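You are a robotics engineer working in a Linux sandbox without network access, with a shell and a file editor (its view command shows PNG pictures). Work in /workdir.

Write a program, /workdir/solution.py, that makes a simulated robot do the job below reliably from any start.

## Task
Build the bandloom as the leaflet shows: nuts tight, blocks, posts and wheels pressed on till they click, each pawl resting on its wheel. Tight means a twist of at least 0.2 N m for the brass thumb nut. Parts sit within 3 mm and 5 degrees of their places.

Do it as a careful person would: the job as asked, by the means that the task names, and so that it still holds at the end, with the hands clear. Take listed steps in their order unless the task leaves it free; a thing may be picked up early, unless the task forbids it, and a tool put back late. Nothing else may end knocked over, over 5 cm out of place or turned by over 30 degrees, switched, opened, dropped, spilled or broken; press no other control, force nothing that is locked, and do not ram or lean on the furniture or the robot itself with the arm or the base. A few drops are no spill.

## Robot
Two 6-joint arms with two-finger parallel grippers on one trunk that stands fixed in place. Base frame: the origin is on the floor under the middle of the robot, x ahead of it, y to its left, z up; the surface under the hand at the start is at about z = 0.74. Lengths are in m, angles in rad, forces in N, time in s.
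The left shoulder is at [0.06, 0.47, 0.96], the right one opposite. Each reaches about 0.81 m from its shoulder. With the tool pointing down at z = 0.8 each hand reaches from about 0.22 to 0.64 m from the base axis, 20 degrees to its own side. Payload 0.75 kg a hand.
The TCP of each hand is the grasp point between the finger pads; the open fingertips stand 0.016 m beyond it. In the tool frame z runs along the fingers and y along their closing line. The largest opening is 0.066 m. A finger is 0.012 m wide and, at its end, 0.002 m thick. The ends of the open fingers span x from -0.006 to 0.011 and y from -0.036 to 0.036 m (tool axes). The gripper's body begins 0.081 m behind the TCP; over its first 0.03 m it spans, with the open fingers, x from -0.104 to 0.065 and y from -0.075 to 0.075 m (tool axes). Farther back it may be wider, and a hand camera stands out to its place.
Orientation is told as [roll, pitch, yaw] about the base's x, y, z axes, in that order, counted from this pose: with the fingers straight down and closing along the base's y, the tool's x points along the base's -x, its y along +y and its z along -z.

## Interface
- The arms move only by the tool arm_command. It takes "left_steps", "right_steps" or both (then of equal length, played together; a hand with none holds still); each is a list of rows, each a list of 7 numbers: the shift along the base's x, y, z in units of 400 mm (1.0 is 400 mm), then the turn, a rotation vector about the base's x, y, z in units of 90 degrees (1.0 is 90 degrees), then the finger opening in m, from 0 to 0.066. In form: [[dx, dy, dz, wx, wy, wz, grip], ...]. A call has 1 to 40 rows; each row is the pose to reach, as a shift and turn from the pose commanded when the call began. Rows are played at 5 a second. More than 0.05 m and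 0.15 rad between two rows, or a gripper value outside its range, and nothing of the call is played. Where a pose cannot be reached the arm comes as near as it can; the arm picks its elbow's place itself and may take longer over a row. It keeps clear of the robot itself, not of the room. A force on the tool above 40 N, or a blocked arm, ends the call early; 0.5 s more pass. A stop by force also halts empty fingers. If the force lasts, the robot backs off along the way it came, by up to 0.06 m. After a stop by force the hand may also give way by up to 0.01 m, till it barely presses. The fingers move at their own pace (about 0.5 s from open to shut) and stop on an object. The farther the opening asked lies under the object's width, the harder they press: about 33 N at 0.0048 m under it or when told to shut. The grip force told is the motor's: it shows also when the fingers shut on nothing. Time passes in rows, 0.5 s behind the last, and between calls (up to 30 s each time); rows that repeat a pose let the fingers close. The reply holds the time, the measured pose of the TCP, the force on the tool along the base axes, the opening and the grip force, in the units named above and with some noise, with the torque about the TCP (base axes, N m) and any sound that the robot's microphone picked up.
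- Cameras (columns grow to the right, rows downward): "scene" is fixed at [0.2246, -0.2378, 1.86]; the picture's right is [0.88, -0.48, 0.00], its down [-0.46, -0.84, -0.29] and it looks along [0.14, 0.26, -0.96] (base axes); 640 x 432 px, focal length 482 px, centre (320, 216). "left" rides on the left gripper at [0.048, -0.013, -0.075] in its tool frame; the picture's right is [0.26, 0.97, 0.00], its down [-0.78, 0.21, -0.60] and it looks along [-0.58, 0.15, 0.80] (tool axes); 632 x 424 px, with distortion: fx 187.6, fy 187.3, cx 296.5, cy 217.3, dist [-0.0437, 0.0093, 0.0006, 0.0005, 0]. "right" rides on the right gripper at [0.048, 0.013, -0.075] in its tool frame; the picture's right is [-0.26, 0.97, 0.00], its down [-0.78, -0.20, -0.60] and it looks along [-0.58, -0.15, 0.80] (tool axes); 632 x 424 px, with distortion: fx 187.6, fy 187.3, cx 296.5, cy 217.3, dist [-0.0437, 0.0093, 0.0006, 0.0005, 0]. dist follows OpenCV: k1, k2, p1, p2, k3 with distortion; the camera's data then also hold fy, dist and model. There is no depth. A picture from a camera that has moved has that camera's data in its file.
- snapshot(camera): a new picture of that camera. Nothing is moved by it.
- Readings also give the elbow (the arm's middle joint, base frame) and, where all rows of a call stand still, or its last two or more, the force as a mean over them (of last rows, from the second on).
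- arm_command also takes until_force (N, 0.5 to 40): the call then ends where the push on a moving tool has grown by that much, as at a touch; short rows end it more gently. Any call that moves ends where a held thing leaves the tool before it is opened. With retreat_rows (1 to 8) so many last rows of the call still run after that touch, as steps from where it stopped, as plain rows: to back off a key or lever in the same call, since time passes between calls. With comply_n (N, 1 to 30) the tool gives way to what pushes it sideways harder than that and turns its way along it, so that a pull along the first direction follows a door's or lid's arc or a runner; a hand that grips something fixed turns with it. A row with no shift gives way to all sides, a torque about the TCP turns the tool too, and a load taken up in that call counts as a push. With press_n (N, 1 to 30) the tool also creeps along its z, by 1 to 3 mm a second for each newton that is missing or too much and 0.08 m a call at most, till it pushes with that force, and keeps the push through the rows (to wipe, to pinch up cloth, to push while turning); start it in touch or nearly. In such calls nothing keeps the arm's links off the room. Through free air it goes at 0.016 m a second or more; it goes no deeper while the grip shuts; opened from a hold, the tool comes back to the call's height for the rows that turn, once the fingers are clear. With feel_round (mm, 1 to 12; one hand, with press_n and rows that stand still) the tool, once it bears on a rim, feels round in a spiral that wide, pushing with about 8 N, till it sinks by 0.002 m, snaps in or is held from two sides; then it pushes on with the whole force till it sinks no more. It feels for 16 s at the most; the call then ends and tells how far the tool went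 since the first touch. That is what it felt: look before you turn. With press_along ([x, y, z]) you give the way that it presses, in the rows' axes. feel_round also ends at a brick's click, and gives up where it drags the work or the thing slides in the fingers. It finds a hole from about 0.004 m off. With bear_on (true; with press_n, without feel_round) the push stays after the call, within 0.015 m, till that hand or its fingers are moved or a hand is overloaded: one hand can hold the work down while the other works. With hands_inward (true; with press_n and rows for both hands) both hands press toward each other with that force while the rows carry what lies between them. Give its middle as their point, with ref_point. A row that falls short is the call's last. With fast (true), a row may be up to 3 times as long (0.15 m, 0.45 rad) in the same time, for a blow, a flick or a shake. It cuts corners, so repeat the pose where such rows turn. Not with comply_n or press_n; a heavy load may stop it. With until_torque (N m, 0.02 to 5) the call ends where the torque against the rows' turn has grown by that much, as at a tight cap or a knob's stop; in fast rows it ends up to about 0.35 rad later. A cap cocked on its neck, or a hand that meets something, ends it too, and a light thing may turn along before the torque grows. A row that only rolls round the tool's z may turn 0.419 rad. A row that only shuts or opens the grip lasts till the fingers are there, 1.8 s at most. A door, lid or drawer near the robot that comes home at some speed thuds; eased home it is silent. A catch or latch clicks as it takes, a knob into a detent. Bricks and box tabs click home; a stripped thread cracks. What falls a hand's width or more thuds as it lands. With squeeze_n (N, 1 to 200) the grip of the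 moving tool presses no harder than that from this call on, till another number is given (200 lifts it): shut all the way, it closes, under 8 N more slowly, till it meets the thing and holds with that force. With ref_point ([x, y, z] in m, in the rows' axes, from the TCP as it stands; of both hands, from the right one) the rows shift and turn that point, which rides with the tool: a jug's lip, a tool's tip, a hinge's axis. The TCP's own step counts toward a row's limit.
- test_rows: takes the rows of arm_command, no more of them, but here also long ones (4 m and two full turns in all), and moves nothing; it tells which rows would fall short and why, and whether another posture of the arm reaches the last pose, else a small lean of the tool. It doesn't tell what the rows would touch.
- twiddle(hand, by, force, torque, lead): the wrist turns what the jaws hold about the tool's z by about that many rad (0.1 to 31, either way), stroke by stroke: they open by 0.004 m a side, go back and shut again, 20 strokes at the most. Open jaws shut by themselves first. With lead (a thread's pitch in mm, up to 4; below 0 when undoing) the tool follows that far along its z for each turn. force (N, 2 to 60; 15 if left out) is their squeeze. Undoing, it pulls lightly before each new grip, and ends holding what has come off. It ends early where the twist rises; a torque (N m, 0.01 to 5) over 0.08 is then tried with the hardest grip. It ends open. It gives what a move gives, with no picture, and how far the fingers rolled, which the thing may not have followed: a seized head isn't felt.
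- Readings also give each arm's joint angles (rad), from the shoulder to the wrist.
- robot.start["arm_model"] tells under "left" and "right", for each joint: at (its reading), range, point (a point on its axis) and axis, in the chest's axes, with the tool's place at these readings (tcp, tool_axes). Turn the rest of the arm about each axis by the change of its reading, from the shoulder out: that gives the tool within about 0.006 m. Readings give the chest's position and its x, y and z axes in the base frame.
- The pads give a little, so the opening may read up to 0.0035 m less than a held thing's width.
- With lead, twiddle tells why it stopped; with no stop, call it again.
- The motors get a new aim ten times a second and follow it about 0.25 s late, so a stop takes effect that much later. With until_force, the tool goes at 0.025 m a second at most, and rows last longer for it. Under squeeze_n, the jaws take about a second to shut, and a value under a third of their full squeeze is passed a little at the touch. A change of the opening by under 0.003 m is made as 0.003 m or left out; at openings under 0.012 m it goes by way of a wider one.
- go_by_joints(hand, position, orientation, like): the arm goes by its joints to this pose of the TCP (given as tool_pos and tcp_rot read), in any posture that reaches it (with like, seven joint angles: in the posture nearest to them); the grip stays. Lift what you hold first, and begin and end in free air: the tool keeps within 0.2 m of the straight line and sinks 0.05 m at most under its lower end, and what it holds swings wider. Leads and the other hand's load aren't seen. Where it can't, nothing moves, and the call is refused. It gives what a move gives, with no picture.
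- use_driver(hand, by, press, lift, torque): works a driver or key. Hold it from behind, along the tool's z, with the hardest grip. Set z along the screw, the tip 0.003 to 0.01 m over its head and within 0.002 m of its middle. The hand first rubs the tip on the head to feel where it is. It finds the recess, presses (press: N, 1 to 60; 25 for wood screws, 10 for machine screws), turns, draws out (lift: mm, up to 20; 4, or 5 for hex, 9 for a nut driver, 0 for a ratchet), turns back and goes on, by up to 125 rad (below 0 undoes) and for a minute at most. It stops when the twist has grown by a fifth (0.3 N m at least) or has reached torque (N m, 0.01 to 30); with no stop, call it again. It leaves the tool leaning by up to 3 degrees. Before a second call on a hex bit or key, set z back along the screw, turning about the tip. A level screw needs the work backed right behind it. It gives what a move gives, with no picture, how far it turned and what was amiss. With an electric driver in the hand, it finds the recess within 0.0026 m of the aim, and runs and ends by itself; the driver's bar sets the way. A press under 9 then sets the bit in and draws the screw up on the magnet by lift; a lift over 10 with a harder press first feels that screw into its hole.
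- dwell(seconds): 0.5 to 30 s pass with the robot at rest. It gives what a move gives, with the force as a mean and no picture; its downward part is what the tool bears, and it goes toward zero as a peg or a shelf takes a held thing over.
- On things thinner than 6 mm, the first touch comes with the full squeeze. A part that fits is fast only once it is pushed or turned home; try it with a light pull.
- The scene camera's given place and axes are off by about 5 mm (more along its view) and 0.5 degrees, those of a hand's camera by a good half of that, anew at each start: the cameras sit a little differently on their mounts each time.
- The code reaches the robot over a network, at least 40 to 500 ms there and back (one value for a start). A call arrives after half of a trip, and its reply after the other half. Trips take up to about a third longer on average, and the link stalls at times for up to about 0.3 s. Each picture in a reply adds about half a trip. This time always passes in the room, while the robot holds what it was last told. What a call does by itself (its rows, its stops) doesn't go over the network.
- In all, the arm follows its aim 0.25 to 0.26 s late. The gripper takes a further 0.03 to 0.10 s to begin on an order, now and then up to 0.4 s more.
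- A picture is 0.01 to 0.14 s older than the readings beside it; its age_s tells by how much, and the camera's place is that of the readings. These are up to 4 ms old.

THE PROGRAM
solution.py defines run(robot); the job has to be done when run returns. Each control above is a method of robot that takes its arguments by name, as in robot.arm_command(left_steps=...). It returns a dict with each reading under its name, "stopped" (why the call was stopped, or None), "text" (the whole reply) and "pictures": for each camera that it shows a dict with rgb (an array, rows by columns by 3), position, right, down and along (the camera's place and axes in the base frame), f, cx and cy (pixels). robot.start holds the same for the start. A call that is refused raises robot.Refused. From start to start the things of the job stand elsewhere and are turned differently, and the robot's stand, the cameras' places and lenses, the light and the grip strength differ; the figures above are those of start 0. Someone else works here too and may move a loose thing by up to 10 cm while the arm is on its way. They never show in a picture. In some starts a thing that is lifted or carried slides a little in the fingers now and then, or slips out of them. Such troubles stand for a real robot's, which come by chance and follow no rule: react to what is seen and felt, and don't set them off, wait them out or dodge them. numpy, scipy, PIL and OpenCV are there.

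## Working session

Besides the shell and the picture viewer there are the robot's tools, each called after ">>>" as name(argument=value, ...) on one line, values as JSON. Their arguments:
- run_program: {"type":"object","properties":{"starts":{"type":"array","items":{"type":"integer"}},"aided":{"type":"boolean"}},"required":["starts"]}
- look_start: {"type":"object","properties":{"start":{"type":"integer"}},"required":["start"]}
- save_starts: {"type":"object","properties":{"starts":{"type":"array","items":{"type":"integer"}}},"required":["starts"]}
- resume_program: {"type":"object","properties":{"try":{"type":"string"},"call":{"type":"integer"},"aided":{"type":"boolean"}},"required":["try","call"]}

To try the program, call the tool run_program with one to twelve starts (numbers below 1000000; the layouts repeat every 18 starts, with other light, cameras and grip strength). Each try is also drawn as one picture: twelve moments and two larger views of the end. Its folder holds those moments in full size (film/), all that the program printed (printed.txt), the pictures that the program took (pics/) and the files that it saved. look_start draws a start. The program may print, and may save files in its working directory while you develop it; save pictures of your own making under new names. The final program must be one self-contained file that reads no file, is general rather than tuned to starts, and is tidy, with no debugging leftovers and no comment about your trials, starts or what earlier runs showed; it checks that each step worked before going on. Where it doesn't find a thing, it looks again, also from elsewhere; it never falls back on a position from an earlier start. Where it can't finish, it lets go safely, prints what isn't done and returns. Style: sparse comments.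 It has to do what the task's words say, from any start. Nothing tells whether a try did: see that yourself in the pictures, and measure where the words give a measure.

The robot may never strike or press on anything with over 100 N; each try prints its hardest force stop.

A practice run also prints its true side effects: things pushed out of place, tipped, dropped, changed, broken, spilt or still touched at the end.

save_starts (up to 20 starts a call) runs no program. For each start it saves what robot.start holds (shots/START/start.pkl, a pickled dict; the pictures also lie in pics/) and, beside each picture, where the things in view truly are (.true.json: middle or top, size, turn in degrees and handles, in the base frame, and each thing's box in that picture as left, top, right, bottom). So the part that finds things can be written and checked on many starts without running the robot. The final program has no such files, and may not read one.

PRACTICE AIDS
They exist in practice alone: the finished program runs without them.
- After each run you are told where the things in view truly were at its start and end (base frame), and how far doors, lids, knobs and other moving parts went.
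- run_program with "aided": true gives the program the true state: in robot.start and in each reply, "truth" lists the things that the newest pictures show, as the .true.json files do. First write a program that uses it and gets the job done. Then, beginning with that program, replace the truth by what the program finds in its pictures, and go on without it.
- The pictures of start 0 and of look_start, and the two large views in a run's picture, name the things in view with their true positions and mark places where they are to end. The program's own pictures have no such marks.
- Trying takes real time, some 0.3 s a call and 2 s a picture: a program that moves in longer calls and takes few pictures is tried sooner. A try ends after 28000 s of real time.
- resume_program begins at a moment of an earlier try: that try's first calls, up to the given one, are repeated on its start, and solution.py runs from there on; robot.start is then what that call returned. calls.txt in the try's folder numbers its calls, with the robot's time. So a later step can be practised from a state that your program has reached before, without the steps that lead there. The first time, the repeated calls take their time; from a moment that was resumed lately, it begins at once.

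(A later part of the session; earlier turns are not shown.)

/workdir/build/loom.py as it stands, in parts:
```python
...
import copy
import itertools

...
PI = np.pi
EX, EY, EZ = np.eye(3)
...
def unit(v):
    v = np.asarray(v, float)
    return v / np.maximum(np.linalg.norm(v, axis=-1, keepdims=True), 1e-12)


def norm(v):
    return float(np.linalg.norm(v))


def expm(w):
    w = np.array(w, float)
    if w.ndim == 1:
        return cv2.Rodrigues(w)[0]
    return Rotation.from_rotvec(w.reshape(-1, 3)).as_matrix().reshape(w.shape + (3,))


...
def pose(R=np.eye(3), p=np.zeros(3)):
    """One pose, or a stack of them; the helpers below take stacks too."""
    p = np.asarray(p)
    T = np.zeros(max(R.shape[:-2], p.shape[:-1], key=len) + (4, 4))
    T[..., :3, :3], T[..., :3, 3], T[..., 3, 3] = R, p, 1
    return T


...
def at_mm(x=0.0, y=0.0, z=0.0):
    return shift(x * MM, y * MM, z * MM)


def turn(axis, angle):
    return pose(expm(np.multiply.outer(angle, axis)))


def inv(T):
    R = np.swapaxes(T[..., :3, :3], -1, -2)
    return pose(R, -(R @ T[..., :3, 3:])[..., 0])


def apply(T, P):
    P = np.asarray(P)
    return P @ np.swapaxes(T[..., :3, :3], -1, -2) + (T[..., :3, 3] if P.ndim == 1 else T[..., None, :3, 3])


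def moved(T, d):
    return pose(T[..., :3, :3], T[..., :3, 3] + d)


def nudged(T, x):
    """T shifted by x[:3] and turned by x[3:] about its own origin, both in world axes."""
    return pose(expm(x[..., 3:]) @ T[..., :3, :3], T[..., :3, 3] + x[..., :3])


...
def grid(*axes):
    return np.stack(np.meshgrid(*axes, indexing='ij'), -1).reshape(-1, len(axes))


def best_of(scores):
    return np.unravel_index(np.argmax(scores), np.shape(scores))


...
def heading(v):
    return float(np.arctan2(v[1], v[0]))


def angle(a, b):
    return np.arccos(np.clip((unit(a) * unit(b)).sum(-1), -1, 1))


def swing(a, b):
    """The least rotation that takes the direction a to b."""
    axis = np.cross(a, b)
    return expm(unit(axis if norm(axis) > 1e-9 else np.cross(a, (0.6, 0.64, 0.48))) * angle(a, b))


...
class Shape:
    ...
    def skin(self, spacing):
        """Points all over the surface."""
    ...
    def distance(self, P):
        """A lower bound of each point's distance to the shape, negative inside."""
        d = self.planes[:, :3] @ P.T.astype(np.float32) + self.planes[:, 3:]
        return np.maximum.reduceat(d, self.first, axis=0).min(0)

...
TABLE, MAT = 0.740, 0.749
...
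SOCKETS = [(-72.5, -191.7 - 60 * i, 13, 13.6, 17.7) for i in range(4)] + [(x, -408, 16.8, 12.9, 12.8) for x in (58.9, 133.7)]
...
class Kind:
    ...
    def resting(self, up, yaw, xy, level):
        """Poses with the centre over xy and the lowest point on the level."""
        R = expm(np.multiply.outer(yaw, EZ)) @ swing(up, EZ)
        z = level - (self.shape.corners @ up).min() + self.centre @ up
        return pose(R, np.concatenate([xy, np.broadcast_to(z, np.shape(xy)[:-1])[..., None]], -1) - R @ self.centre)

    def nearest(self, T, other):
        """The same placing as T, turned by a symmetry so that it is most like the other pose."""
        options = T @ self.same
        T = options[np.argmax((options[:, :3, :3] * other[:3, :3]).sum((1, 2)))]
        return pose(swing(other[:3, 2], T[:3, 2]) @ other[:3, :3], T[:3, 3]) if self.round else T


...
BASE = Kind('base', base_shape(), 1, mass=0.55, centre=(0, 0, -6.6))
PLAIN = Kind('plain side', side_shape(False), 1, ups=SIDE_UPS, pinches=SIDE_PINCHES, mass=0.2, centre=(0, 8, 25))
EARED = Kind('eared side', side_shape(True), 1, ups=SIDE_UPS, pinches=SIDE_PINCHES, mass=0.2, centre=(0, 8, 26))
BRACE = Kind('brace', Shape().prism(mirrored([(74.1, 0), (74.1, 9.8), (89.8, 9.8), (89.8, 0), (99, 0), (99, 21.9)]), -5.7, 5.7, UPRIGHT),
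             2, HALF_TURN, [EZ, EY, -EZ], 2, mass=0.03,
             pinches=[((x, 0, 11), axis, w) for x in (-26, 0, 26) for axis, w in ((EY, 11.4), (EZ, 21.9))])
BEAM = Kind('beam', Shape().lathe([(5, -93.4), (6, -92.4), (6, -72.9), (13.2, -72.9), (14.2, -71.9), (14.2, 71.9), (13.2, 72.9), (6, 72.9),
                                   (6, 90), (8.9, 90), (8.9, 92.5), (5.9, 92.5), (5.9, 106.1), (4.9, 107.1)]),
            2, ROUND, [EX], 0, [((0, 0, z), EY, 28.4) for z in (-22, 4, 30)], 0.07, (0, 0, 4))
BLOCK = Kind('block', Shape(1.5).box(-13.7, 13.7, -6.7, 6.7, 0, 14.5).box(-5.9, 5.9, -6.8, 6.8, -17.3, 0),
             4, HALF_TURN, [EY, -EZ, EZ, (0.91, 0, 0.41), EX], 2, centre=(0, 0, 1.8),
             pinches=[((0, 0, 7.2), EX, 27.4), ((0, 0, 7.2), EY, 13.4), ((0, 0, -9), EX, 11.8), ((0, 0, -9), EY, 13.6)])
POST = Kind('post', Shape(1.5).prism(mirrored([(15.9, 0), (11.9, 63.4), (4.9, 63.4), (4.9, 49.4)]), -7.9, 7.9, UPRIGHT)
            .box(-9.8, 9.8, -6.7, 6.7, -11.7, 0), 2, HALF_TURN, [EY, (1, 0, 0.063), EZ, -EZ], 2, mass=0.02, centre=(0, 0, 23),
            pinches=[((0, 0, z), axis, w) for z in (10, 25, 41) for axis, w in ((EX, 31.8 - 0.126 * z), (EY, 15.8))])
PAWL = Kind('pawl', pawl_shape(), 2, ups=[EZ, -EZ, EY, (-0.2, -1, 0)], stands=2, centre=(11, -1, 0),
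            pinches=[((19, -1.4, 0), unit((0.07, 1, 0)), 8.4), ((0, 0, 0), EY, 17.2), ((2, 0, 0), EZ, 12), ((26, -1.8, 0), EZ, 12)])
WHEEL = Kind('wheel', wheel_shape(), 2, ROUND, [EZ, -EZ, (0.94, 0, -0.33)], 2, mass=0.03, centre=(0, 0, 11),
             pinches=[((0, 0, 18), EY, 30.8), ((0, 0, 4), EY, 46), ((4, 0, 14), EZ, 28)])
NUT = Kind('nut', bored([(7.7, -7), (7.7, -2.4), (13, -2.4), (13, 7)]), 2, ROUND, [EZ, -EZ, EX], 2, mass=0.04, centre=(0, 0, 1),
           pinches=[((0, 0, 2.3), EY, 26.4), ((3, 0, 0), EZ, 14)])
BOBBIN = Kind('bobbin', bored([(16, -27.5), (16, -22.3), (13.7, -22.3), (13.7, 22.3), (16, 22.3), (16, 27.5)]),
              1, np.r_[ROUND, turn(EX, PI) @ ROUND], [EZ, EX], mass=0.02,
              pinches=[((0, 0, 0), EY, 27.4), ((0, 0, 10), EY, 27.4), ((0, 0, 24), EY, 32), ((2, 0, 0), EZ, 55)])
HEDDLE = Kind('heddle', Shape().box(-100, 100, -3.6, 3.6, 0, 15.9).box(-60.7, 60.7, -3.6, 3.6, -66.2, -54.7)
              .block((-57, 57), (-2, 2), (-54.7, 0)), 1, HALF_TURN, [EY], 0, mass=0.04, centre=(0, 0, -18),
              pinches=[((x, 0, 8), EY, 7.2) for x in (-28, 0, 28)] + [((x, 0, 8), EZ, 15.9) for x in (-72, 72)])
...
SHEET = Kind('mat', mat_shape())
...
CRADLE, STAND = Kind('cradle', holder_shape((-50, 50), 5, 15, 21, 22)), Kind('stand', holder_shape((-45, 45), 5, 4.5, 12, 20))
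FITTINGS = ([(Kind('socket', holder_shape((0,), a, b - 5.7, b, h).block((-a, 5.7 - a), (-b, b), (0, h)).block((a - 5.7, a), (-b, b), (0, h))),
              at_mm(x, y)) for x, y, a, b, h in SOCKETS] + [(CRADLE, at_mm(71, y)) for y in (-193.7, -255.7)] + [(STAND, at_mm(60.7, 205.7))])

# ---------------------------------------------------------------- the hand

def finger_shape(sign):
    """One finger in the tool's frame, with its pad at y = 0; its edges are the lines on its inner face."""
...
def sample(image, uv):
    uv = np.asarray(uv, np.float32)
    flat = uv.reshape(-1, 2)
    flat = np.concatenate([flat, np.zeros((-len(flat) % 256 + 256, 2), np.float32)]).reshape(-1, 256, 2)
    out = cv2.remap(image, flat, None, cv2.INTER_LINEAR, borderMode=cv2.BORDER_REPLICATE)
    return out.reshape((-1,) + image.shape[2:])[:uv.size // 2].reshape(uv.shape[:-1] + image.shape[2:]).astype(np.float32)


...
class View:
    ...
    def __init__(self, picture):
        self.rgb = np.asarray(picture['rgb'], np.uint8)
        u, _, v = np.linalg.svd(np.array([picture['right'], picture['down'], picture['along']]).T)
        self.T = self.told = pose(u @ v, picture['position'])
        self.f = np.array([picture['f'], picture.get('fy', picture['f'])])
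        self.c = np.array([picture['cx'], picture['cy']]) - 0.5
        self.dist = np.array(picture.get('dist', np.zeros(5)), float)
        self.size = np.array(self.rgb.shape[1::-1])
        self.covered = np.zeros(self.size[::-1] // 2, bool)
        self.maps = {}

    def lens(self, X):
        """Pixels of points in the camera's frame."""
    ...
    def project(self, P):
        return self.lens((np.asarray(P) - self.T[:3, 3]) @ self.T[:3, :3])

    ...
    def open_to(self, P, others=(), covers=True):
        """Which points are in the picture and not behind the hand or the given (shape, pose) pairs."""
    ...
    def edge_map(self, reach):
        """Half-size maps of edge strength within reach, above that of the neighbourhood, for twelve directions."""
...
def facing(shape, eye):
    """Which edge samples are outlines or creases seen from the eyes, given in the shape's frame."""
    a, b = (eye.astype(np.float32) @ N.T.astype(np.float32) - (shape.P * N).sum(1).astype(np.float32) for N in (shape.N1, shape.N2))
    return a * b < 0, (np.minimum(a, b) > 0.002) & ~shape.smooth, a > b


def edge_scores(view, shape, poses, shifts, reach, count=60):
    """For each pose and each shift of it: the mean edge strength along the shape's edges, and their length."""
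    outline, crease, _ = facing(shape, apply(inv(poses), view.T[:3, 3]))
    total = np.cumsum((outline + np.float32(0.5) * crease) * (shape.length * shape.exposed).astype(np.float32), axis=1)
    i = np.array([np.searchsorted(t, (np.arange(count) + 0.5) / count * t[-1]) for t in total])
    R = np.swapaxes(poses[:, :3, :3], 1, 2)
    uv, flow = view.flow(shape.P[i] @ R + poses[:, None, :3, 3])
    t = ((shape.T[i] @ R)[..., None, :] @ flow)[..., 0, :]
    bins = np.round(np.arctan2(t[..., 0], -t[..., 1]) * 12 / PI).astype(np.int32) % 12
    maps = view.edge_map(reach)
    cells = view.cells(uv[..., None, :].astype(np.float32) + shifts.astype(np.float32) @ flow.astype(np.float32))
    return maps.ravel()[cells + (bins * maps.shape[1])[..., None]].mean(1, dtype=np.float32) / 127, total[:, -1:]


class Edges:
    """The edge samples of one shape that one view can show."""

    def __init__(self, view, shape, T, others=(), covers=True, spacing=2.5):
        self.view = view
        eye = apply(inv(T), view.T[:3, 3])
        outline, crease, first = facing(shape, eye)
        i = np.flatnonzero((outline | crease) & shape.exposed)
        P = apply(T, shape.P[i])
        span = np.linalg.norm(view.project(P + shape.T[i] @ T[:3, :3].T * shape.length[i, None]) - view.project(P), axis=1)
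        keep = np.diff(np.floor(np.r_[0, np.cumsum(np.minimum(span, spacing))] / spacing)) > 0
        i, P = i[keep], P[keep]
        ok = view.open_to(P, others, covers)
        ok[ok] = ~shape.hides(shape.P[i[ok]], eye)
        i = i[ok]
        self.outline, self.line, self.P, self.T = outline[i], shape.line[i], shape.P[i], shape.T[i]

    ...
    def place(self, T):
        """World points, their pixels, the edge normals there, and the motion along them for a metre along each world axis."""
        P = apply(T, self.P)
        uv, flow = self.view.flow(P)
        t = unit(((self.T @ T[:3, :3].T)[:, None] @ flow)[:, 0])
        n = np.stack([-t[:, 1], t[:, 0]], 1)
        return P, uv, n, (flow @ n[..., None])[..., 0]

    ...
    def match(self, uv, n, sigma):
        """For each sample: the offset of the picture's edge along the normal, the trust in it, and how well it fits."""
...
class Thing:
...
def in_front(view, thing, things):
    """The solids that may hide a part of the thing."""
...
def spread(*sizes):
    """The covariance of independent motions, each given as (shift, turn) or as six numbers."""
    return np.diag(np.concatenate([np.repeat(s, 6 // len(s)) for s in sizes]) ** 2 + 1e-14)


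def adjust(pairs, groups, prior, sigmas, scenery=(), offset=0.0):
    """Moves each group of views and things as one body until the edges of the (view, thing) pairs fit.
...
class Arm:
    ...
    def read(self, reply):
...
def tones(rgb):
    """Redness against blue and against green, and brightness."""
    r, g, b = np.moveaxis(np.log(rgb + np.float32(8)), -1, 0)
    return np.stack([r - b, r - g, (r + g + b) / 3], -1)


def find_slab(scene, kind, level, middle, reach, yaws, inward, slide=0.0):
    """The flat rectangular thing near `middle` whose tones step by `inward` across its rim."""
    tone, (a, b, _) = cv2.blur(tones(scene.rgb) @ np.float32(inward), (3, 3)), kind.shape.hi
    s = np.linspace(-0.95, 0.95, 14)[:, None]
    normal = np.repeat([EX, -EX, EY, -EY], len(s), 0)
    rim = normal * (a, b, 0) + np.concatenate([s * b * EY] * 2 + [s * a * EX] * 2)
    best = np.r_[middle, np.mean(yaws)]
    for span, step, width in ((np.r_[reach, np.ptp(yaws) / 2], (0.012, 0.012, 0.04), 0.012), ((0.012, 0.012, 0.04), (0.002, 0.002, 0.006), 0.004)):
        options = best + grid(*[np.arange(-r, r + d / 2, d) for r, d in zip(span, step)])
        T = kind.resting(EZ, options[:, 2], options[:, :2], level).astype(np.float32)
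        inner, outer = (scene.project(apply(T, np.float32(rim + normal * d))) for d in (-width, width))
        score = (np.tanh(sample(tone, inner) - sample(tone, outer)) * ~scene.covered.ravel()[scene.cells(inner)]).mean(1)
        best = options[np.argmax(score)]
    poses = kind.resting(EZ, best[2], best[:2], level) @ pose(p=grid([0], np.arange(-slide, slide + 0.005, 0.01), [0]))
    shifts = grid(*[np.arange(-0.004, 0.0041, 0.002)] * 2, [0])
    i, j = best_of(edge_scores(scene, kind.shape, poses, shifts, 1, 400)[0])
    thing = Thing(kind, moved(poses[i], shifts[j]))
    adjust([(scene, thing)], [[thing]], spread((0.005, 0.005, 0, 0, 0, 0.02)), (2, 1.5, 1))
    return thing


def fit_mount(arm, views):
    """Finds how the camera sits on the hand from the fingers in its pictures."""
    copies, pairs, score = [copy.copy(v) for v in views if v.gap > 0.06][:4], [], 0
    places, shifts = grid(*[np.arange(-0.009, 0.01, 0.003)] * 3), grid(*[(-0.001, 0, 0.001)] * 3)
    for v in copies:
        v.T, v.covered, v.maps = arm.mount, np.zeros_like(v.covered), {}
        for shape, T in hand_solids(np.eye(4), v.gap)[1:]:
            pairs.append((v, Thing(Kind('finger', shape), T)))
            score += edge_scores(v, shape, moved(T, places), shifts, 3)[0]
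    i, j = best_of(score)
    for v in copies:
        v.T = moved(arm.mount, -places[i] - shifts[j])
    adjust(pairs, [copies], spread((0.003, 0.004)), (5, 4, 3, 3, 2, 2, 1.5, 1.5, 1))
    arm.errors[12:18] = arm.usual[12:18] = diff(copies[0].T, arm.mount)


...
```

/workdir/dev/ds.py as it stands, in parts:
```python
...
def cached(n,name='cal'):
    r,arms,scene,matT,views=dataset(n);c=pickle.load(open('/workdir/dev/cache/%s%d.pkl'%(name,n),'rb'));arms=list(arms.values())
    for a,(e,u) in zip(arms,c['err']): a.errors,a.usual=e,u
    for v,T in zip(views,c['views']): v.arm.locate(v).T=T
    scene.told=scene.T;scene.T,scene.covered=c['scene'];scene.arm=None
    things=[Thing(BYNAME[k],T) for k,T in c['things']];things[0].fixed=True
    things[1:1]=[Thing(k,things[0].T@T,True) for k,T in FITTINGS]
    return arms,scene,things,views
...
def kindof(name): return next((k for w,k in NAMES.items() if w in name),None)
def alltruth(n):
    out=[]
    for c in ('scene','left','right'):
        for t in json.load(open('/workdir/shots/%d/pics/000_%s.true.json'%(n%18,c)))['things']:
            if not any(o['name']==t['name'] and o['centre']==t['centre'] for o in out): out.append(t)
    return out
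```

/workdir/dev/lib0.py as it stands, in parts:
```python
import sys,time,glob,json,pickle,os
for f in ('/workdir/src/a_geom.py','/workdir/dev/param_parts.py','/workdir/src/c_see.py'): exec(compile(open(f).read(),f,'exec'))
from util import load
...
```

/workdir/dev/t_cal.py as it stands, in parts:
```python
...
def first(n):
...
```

View /tmp/a.png

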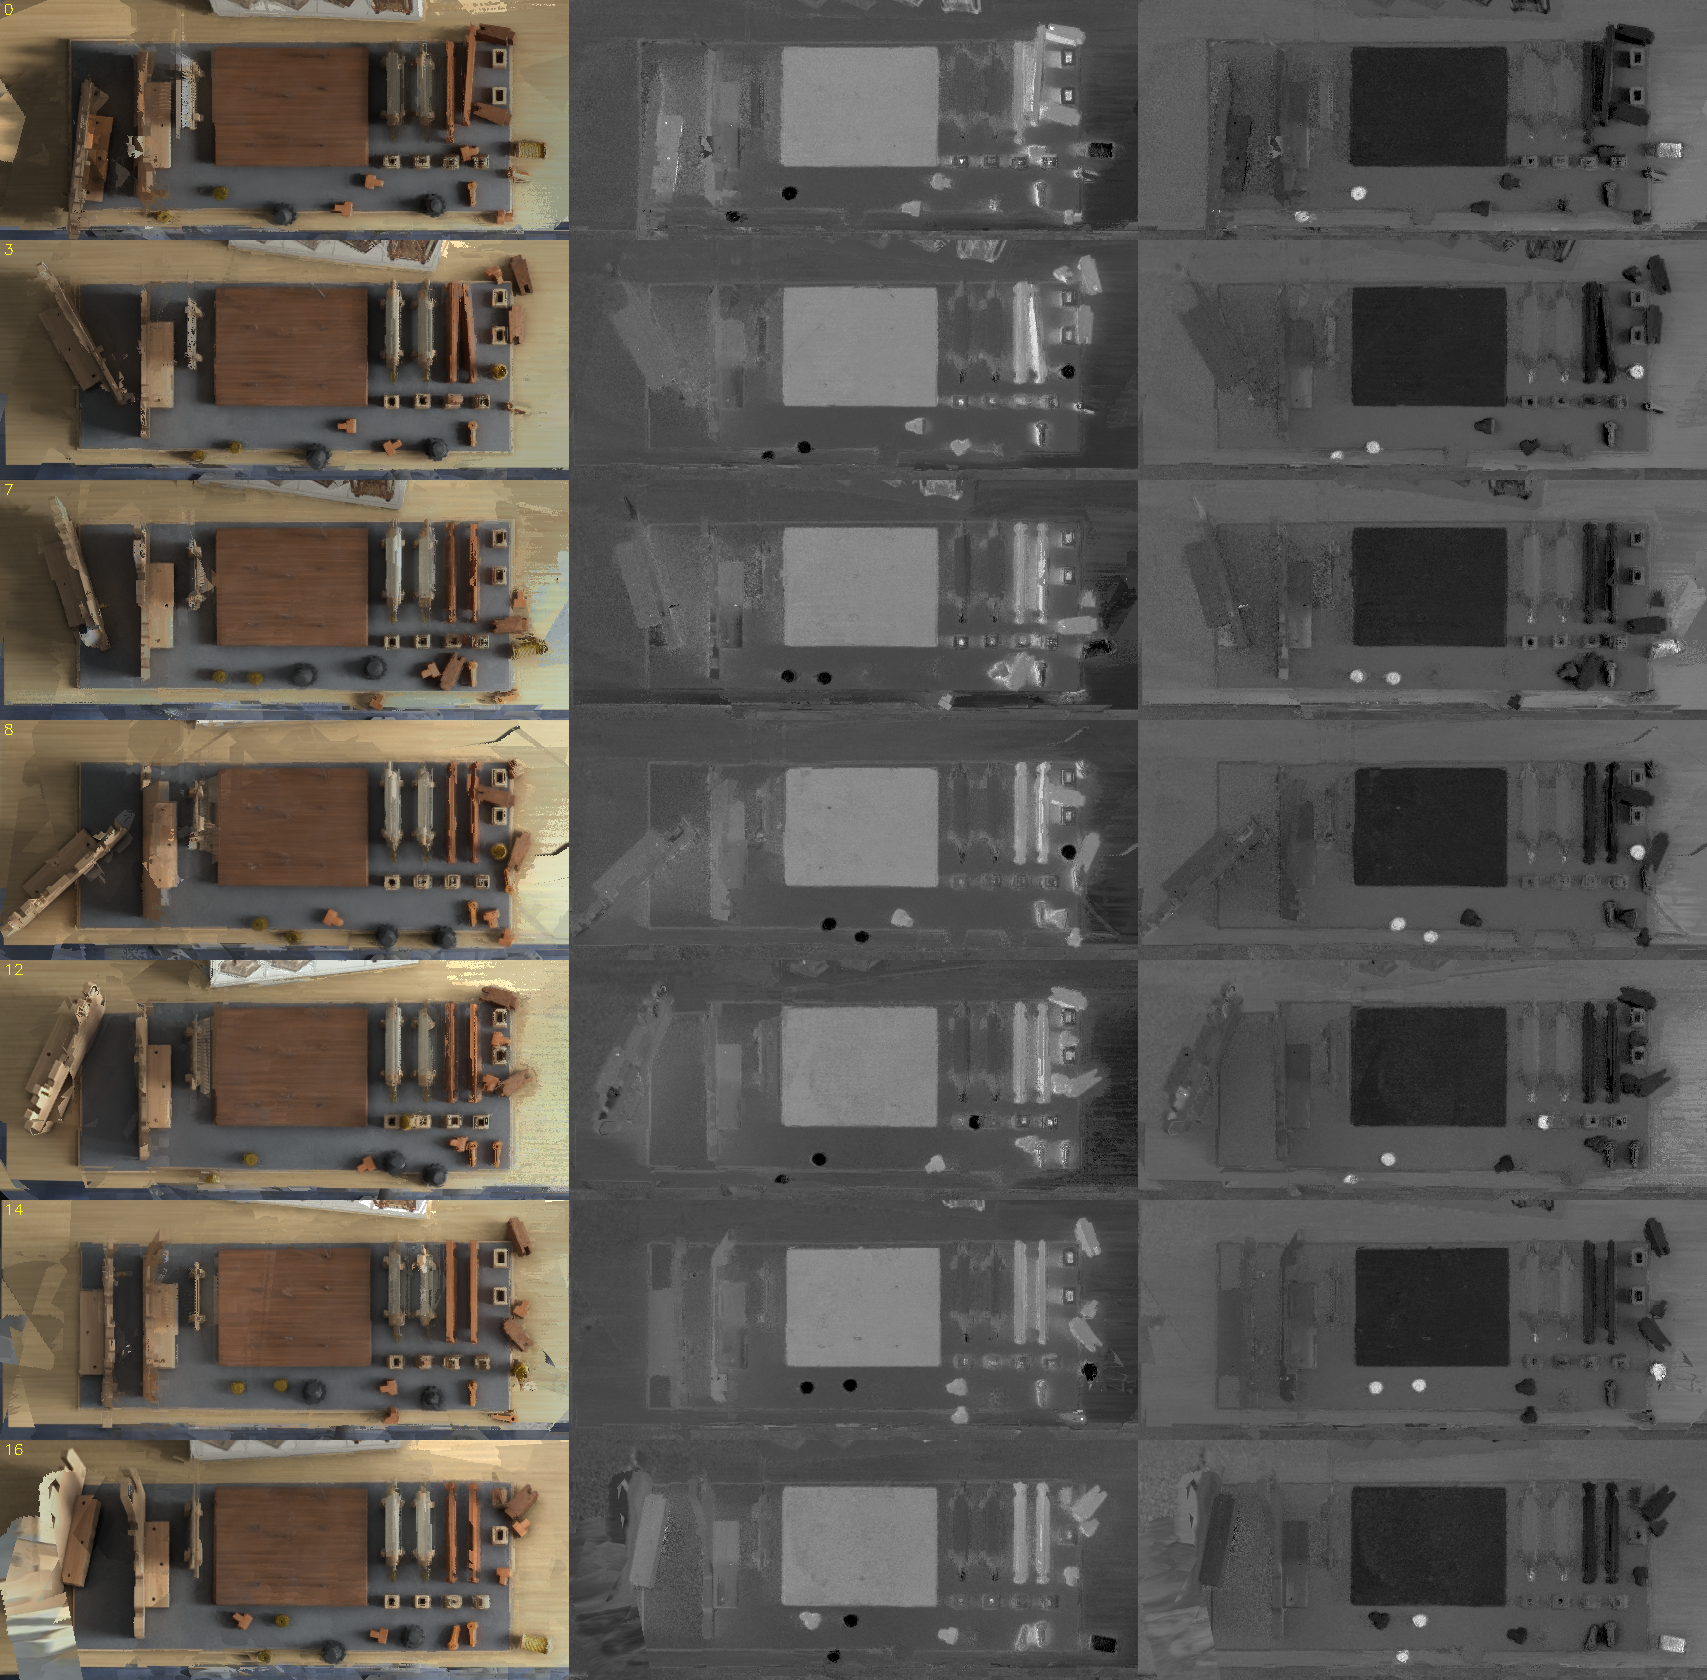

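```bash
cd /workdir && python - <<'EOF'
p='/workdir/src/c_see.py';s=open(p).read()
a=s.index("def edge_scores");b=s.index("class Edges")
s=s[:a]+'''def edge_scores(view, shape, poses, shifts, reach, count=40):
    """For each pose and each shift of it: the mean edge strength along the shape's edges."""
    maps, (w, h) = view.edge_map(reach), view.size // 2
    shifts, scores = np.c_[shifts, np.ones(len(shifts))].T.astype(np.float32), []
    for part in np.array_split(poses, len(poses) * max(count * shifts.shape[1], 4 * len(shape.P)) // 400000 + 1):
        if not len(part):
            continue
        outline, crease = facing(shape, apply(inv(part), view.T[:3, 3]))
        total = np.cumsum((outline + np.float32(0.5) * crease) * (shape.length * shape.exposed).astype(np.float32), axis=1)
        i = np.array([np.searchsorted(t, (np.arange(count) + 0.5) / count * t[-1]) for t in total])
        R = np.swapaxes(part[:, :3, :3], 1, 2)
        uv, flow = view.flow(shape.P[i] @ R + part[:, None, :3, 3])
        t = ((shape.T[i] @ R)[..., None, :] @ flow)[..., 0, :]
        bins = np.round(np.arctan2(t[..., 0], -t[..., 1]) * 12 / PI).astype(np.int32) % 12
        motion = (np.concatenate([flow, uv[..., None, :] + 0.5], -2) / 2).reshape(-1, 4, 2).astype(np.float32)
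        u, v = (np.clip(motion[..., k] @ shifts, 0, n - 1).astype(np.int32) for k, n in enumerate((int(w), int(h))))
        v *= int(w)
        v += u
        v += bins.reshape(-1, 1) * maps.shape[1]
        scores.append(maps.take(v).reshape(len(part), count, -1).sum(1, dtype=np.int32))
    return np.concatenate(scores) / np.float32(127 * count)


'''+s[b:]
s=s.replace("return a * b < 0, (np.minimum(a, b) > 0.002) & ~shape.smooth, a > b","return a * b < 0, (np.minimum(a, b) > 0.002) & ~shape.smooth").replace("outline, crease, first = facing","outline, crease = facing")
s=s.replace("        self.maps = {}\n\n    def lens","        self.maps, self.arm = {}, None\n\n    def lens")
open(p,'w').write(s)
p='/workdir/src/e_calibrate.py';s=open(p).read()
s=s.replace("1, 400)[0])","1, 400))").replace("shifts, 3)[0]","shifts, 3, 60)")
open(p,'w').write(s)
p='/workdir/src/b_parts.py';s=open(p).read()
s=s.replace('''

# ---------------------------------------------------------------- the hand''','''HOLDERS = {BLOCK: [at_mm(x, y, h) @ turn(EZ, PI / 2) for x, y, _, _, h in SOCKETS[:4]], POST: [at_mm(x, y, h) for x, y, _, _, h in SOCKETS[4:]],
           BEAM: [T @ at_mm(z=21.3) @ turn(EY, -PI / 2) for kind, T in FITTINGS if kind is CRADLE], HEDDLE: [FITTINGS[-1][1] @ at_mm(z=69)]}
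COLOURS = {BRACE: 'red', POST: 'red', BLOCK: 'red', PAWL: 'red', NUT: 'yellow', BOBBIN: 'yellow', WHEEL: 'black'}


# ---------------------------------------------------------------- the hand''')
open(p,'w').write(s)
EOF
cat > src/f_find.py <<'EOF'


# ---------------------------------------------------------------- finding parts

CELL = 0.003


def level_at(things, xy):
    """The height of the table, the mat or the base at these places."""
    xy = np.asarray(xy)[..., :2]
    z = np.full(xy.shape[:-1], TABLE)
    for t in things:
        if t.kind in (SHEET, BASE):
            z = np.where((abs((xy - t.T[:2, 3]) @ t.T[:2, :2]) < t.shape.hi[:2]).all(-1), np.maximum(t.T[2, 3], z), z)
    return z


def overlap(a, b):
    """How deep two things reach into one another."""
    if norm(apply(a.T, a.shape.middle) - apply(b.T, b.shape.middle)) > a.shape.radius + b.shape.radius:
        return -1.0
    a, b = sorted((a, b), key=lambda t: t.shape.radius)
    return -b.shape.distance(apply(inv(b.T) @ a.T, a.shape.skin(0.004))).min()


def best_views(views, thing, things, count):
    """The views that show the thing largest and clearest, with weights."""
    P = thing.shape.skin(thing.shape.radius / 2)
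    P = apply(thing.T, P[::len(P) // 12 + 1] * 0.7 + thing.kind.centre * 0.3)
    rays = [P - v.T[:3, 3] for v in views]
    worth = np.array([np.minimum(v.f[0] / np.linalg.norm(ray, axis=1), 1300) * (unit(ray) @ v.T[:3, 2] > 0.4) * (0.5 - unit(ray)[:, 2]) * v.open_to(P)
                      for v, ray in zip(views, rays)])
    order = np.argsort(-worth.mean(1))[:2 * count]
    worth = np.array([worth[i] * views[i].open_to(P, in_front(views[i], thing, things)) for i in order])
    worth = worth.mean(1) * (worth > 0).mean(1)
    keep = [i for i in np.argsort(-worth)[:count] if worth[i] > 0]
    return [views[order[i]] for i in keep], worth[keep] / (worth[keep].sum() + 1e-9)


@functools.cache
def attitudes(kind, leaning, spacing):
    """Poses in which the kind lies on the level 0 with its centre over the origin: firmly, or in any way."""
    ups = list(kind.ups if leaning else kind.ups[:max(kind.stands, 1)])
    for tilt in (0.33, 0.66) if leaning else ():
        for up, a in itertools.product(kind.ups, np.arange(0, 2 * PI, 0.35 / tilt)):
            u = swing(EZ, up) @ expm([tilt * np.cos(a), tilt * np.sin(a), 0]) @ EZ
            if (kind.same[:, :3, :3] @ u @ np.transpose(ups)).max() < np.cos(0.25):
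                ups.append(u)
    poses = []
    for u in ups:
        span = 2 * PI / np.sum(kind.same[:, :3, :3] @ u @ u > 0.9999)
        yaws = np.linspace(0, span, int(span * kind.shape.radius / spacing) + 1 if span > 1 else 1, endpoint=False)
        poses.append(kind.resting(u, yaws, np.zeros((len(yaws), 2)), 0.0))
    return np.concatenate(poses)


def rate(thing, views, things):
    """Notes how well the pictures bear out the thing's edges, from 0 to 1."""
    total, count = 0.0, 0.0
    for v in views:
        e = Edges(v, thing.shape, thing.T, in_front(v, thing, things))
        if len(e) > 2:
            good = e.match(*e.place(thing.T)[1:3], 1.3)[2]
            total, count = total + good @ (1 + e.outline) / 2, count + np.sum(1 + e.outline) / 2
    thing.fit = total / (count + 8)
    return thing.fit


def refine(thing, views, things, sigmas=(3, 2.5, 2, 2, 1.5, 1.2)):
    adjust([(v, thing) for v in views], [[thing]], spread((0.004, min(0.2, 0.008 / thing.shape.radius))), sigmas, things)
    rate(thing, views, things)
    return thing


def alike(kind, A, B, tolerance):
    return abs(apply(kind.nearest(A, B), kind.shape.corners) - apply(B, kind.shape.corners)).max() < tolerance


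def seek(kind, poses, shifts, views, things, tries=4):
    """The best fitting thing among these poses, all near one place, and shifts of them."""
    views, weights = best_views(views, Thing(kind, poses[0]), things, 5)
    if not views:
        return None
    scores = sum(w * edge_scores(v, kind.shape, poses, shifts, 2, 40 + int(250 * kind.shape.radius)) for v, w in zip(views, weights))
    tried, found = [], []
    for i in np.argsort(-scores.max(1))[:40]:
        T = moved(poses[i], shifts[np.argmax(scores[i])])
        if len(found) < tries and not any(alike(kind, T, U, 0.006) for U in tried):
            found.append(refine(Thing(kind, T), views, things))
            tried += [T, found[-1].T]
    return max(found, key=lambda t: t.fit)


def box_of(reach, step, heights=(0,)):
    across = np.arange(-reach, reach + step / 2, step)
    return grid(across, across, heights)


def stains(views, things, lo, hi):
    """Maps, over the table between two corners, of how red, yellow and black the views agree that it is."""
    xs, ys = (np.arange(a, b, CELL) for a, b in zip(lo, hi))
    maps = dict.fromkeys(('red', 'yellow', 'black'), 0)
    ground = grid(xs, ys, [0]).astype(np.float32)
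    level = level_at(things, ground)
    for height in (0.007, 0.015, 0.026):
        ground[:, 2] = level + height
        values, weights = [], []
        for v in views:
            ray, uv = ground - np.float32(v.T[:3, 3]), v.project(ground)
            far, rgb = np.linalg.norm(ray, axis=1), sample(v.rgb, uv)
            w = v.open_to(ground) * (ray @ v.T[:3, 2] > 0.4 * far) * np.minimum(v.f[0] / far, 1200) * (ray[:, 2] / far) ** 2
            t = tones(rgb)
            t = np.c_[t[:, 1] - 0.36 * t[:, 0], -t[:, 2] - t[:, 0].clip(0)]
            values.append((t - (np.median(t[w > 0][::7], 0) if w.any() else 0)).astype(np.float32))
            weights.append((w * np.where(rgb.max(1) > 250, 0.2, 1)).astype(np.float32))
        total = np.sum(weights, 0) + 100
        red, dark = (sum(w * x[:, k].clip(-limit, limit) for x, w in zip(values, weights)).reshape(len(xs), -1) / total.reshape(len(xs), -1) / limit
                     for k, limit in enumerate((0.15, 1.5)))
        dark = dark - cv2.blur(dark, (25, 25))
        maps = {name: np.maximum(maps[name], x) for name, x in (('red', red), ('yellow', -red), ('black', 2 * dark))}
    return maps


def footprint(shape, T, lo, size):
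    mask = np.zeros(size, np.uint8)
    for hull in shape.hulls:
        cv2.fillConvexPoly(mask, cv2.convexHull(np.int32((apply(T, hull)[:, 1::-1] - lo[::-1]) / CELL * 16)), 1, shift=4)
    return mask


def by_colour(kind, maps, lo, things, count):
    """Places where the kind's footprint fits its colour's map, each with the attitudes that fit best."""
    stain, poses = maps[COLOURS[kind]], attitudes(kind, False, 0.005)
    for t in things:
        if COLOURS.get(t.kind, 'red' if t.kind is BASE else None) == COLOURS[kind]:
            stain = stain * (1 - cv2.dilate(footprint(t.shape, t.T, lo, stain.shape), np.ones((3, 3))))
    n, best, fits = int(kind.shape.radius / CELL) + 6, -1, []
    for T in poses:
        core = footprint(kind.shape, T, np.full(2, -n * CELL), (2 * n + 1,) * 2)
        halo = cv2.dilate(core, np.ones((5, 5))) - core
        fits.append(cv2.filter2D(stain, -1, core / core.sum() - 0.5 * halo / halo.sum(), borderType=cv2.BORDER_CONSTANT).astype(np.float16))
        best = np.maximum(best, fits[-1].astype(np.float32))
    for _ in range(count):
        i, j = best_of(best)
        if best[i, j] < 0.1:
            return
        best[max(i - 4, 0):i + 5, max(j - 4, 0):j + 5] = 0
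        order = np.argsort([-f[max(i - 1, 0):i + 2, max(j - 1, 0):j + 2].max() for f in fits])[:40 if n < 20 else 12]
        yield lo + CELL * np.array([i, j]), poses[order], float(fits[order[0]][i, j])


def by_outline(kind, view, things, lo, hi, count):
    """Poses between two corners at which one far view shows the kind's edges, the best first."""
    spots = grid(*(np.arange(a + 0.04, b + 0.04, 0.08) for a, b in zip(lo, hi)))
    poses = moved(attitudes(kind, False, 0.009)[:, None].repeat(len(spots), 1), np.c_[spots, level_at(things, spots)]).reshape(-1, 4, 4)
    shifts = box_of(0.0375, 0.005)
    scores, found = edge_scores(view, kind.shape, poses, shifts, 2), []
    for i in np.argsort(-scores.max(1))[:300]:
        T = moved(poses[i], shifts[np.argmax(scores[i])])
        if len(found) < count and not any(alike(kind, T, U, 0.012) for U in found):
            found.append(T)
    return found
EOF
sed -i 's/^import itertools/import functools\nimport itertools/' src/a_geom.py
python build.py; cd dev; cat > t_find1.py <<'EOF'
from t_find0 import *
LO,HI=np.array([.25,-.5]),np.array([.75,.72])
def big(kind,views,scene,things):
    t0=time.process_time();out=[]
    for T in HOLDERS.get(kind,()):
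        out.append(refine(th:=Thing(kind,things[0].T@T),best_views(views,th,things,6)[0],things))
    if not out:
        C=by_outline(kind,scene,things,LO,HI,12)
        for T in C:
            c=apply(T,kind.centre);P=np.array([nudged(pose(p=c),np.r_[0,0,0,T[:3,0]*a+EZ*b])@pose(p=-c)@T for a in(0,-.1,.1) for b in(0,-.025,.025)])
            out.append(seek(kind,P,box_of(.009,.003,(-.006,0,.006)),views,things,1))
    out=[o for o in out if o];print(kind.name,' '.join('%.2f'%o.fit for o in out),'%.1f'%(time.process_time()-t0),end=' | ')
    return sorted(out,key=lambda t:-t.fit)[:kind.count]
from loom import seek
if __name__=='__main__':
  for n in map(int,sys.argv[1:]):
    arms,scene,things,views=cached(n);tr=alltruth(n);base=things[-1];print(n,end=' ')
    b=[t for t in tr if 'base' in t['name']][0];M=base.T@inv(pose(expm(EZ*np.radians(b['yaw'])),np.r_[b['centre'][:2],base.T[2,3]]))
    for kind in (HEDDLE,BEAM,PLAIN,EARED):
        things+=big(kind,views+[scene],scene,things)
    print()
    for t in tr:
        k=kindof(t['name'])
        if k in (PLAIN,EARED,HEDDLE): th=[x for x in things if x.kind is k][0];print('   ',k.name,((apply(th.T,k.shape.middle)-apply(M,np.array(t['centre'])))*1e3).round(),t['yaw'],round(np.degrees(heading(th.T[:3,0]))),t['tilt'],round(np.degrees(angle(th.T[:3,2],EZ))),end='')
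    print()
EOF
(python t_find1.py 0 1 2 3 4 > /tmp/o1 & python t_find1.py 6 8 9 12 16 >/tmp/o2; wait); cat /tmp/o1 /tmp/o2
```

```text
0 heddle 0.65 0.1 | beam 0.77 0.71 0.2 | plain side 0.67 0.66 0.67 0.50 0.58 0.43 0.62 0.40 0.37 0.51 0.36 0.30 3.9 | eared side 0.69 0.68 0.58 0.54 0.60 0.51 0.44 0.50 0.28 0.43 0.49 0.40 4.3 | 
    eared side [-1. -0. -1.] 174.0 173 0 0    plain side [-1. -1. -2.] 180.0 180 0 1    heddle [-1.  1. -1.] -90.0 -1 0 1
1 heddle 0.51 0.1 | beam 0.76 0.74 0.1 | plain side 0.51 0.52 0.58 0.43 0.57 0.41 0.53 0.47 0.42 0.29 0.39 0.30 3.5 | eared side 0.60 0.44 0.61 0.47 0.40 0.33 0.33 0.49 0.32 0.28 0.34 0.27 3.8 | 
    eared side [ 1. -4. -2.] -151.0 -151 5 6    plain side [ -8. 161.  -1.] -180.0 -151 0 6    heddle [-1. -1. -0.] -90.0 1 0 1
2 heddle 0.45 0.1 | beam 0.77 0.75 0.1 | plain side 0.51 0.51 0.56 0.38 0.41 0.42 0.40 0.29 0.26 0.44 0.26 0.32 4.0 | eared side 0.52 0.47 0.33 0.35 0.35 0.43 0.51 0.47 0.35 0.38 0.42 0.36 4.0 | 
    eared side [-1.  2. -6.] -163.0 -164 0 1    plain side [ 41. 147.  -1.] 180.0 -164 0 0    heddle [ 1.  1. -2.] -90.0 -1 0 1
3 heddle 0.46 0.1 | beam 0.74 0.74 0.1 | plain side 0.50 0.43 0.54 0.49 0.33 0.39 0.46 0.31 0.32 0.41 0.42 0.28 4.6 | eared side 0.48 0.42 0.51 0.34 0.37 0.42 0.39 0.43 0.33 0.43 0.32 0.42 5.1 | 
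    eared side [ -2. -10.   1.] 29.0 30 0 1    plain side [ 0. -8.  3.] 180.0 -180 0 0    heddle [ 0. -1.  1.] -90.0 0 0 2
4 heddle 0.60 0.1 | beam 0.74 0.72 0.1 | plain side 0.62 0.61 0.61 0.50 0.49 0.56 0.24 0.23 0.23 0.33 0.33 0.50 4.7 | eared side 0.54 0.56 0.57 0.51 0.45 0.30 0.44 0.22 0.27 0.29 0.30 0.37 5.0 | 
    eared side [-2. -1. -5.] -14.0 -14 0 1    plain side [-1. -0. -3.] 180.0 180 0 0    heddle [-2.  0. -2.] -90.0 0 0 1
6 heddle 0.50 0.1 | beam 0.79 0.76 0.2 | plain side 0.51 0.50 0.37 0.42 0.39 0.30 0.33 0.30 0.42 0.24 0.50 0.46 4.2 | eared side 0.48 0.48 0.38 0.41 0.31 0.44 0.26 0.29 0.28 0.28 0.25 0.32 4.7 | 
    eared side [  63. -178.  -10.] -18.0 179 6 1    plain side [  1.   1. -10.] -180.0 179 0 1    heddle [-1. -1. -4.] -90.0 1 0 1
8 heddle 0.37 0.1 | beam 0.72 0.74 0.1 | plain side 0.49 0.38 0.33 0.32 0.25 0.23 0.26 0.26 0.37 0.27 0.34 0.32 4.0 | eared side 0.51 0.50 0.30 0.30 0.44 0.25 0.24 0.24 0.25 0.23 0.21 0.30 4.2 | 
    eared side [ -2. -12.  -3.] -48.0 -48 4 3    plain side [-51. 186.  -4.] -180.0 -48 0 4    heddle [ 3. -1. -3.] -90.0 1 0 4
9 heddle 0.60 0.1 | beam 0.74 0.62 0.1 | plain side 0.63 0.42 0.44 0.32 0.32 0.27 0.30 0.35 0.34 0.25 0.30 0.38 4.5 | eared side 0.50 0.32 0.37 0.28 0.38 0.41 0.26 0.26 0.27 0.30 0.28 0.31 4.3 | 
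    eared side [  43. -173.   -6.] -158.0 179 6 1    plain side [-1. -3. -3.] 180.0 179 0 0    heddle [-1.  1. -2.] -90.0 -1 0 0
12 heddle 0.60 0.0 | beam 0.74 0.77 0.1 | plain side 0.39 0.27 0.30 0.35 0.39 0.31 0.34 0.33 0.39 0.28 0.28 0.27 3.6 | eared side 0.39 0.29 0.31 0.28 0.42 0.32 0.30 0.32 0.34 0.27 0.32 0.29 4.1 | 
    eared side [ 3.  0. -1.] -25.0 -22 5 6    plain side [ -20. -685.   -8.] -180.0 180 0 8    heddle [-0.  0. -5.] -90.0 2 0 3
16 heddle 0.63 0.1 | beam 0.75 0.76 0.1 | plain side 0.41 0.34 0.41 0.32 0.38 0.34 0.32 0.72 0.35 0.29 0.30 0.37 4.0 | eared side 0.38 0.36 0.32 0.34 0.38 0.28 0.31 0.37 0.29 0.35 0.39 0.34 4.3 | 
    eared side [ 119. -234.  -16.] 167.0 -1 10 5    plain side [-1.  1.  0.] -180.0 179 0 0    heddle [ 0. -1. -4.] -90.0 -1 0 2
```

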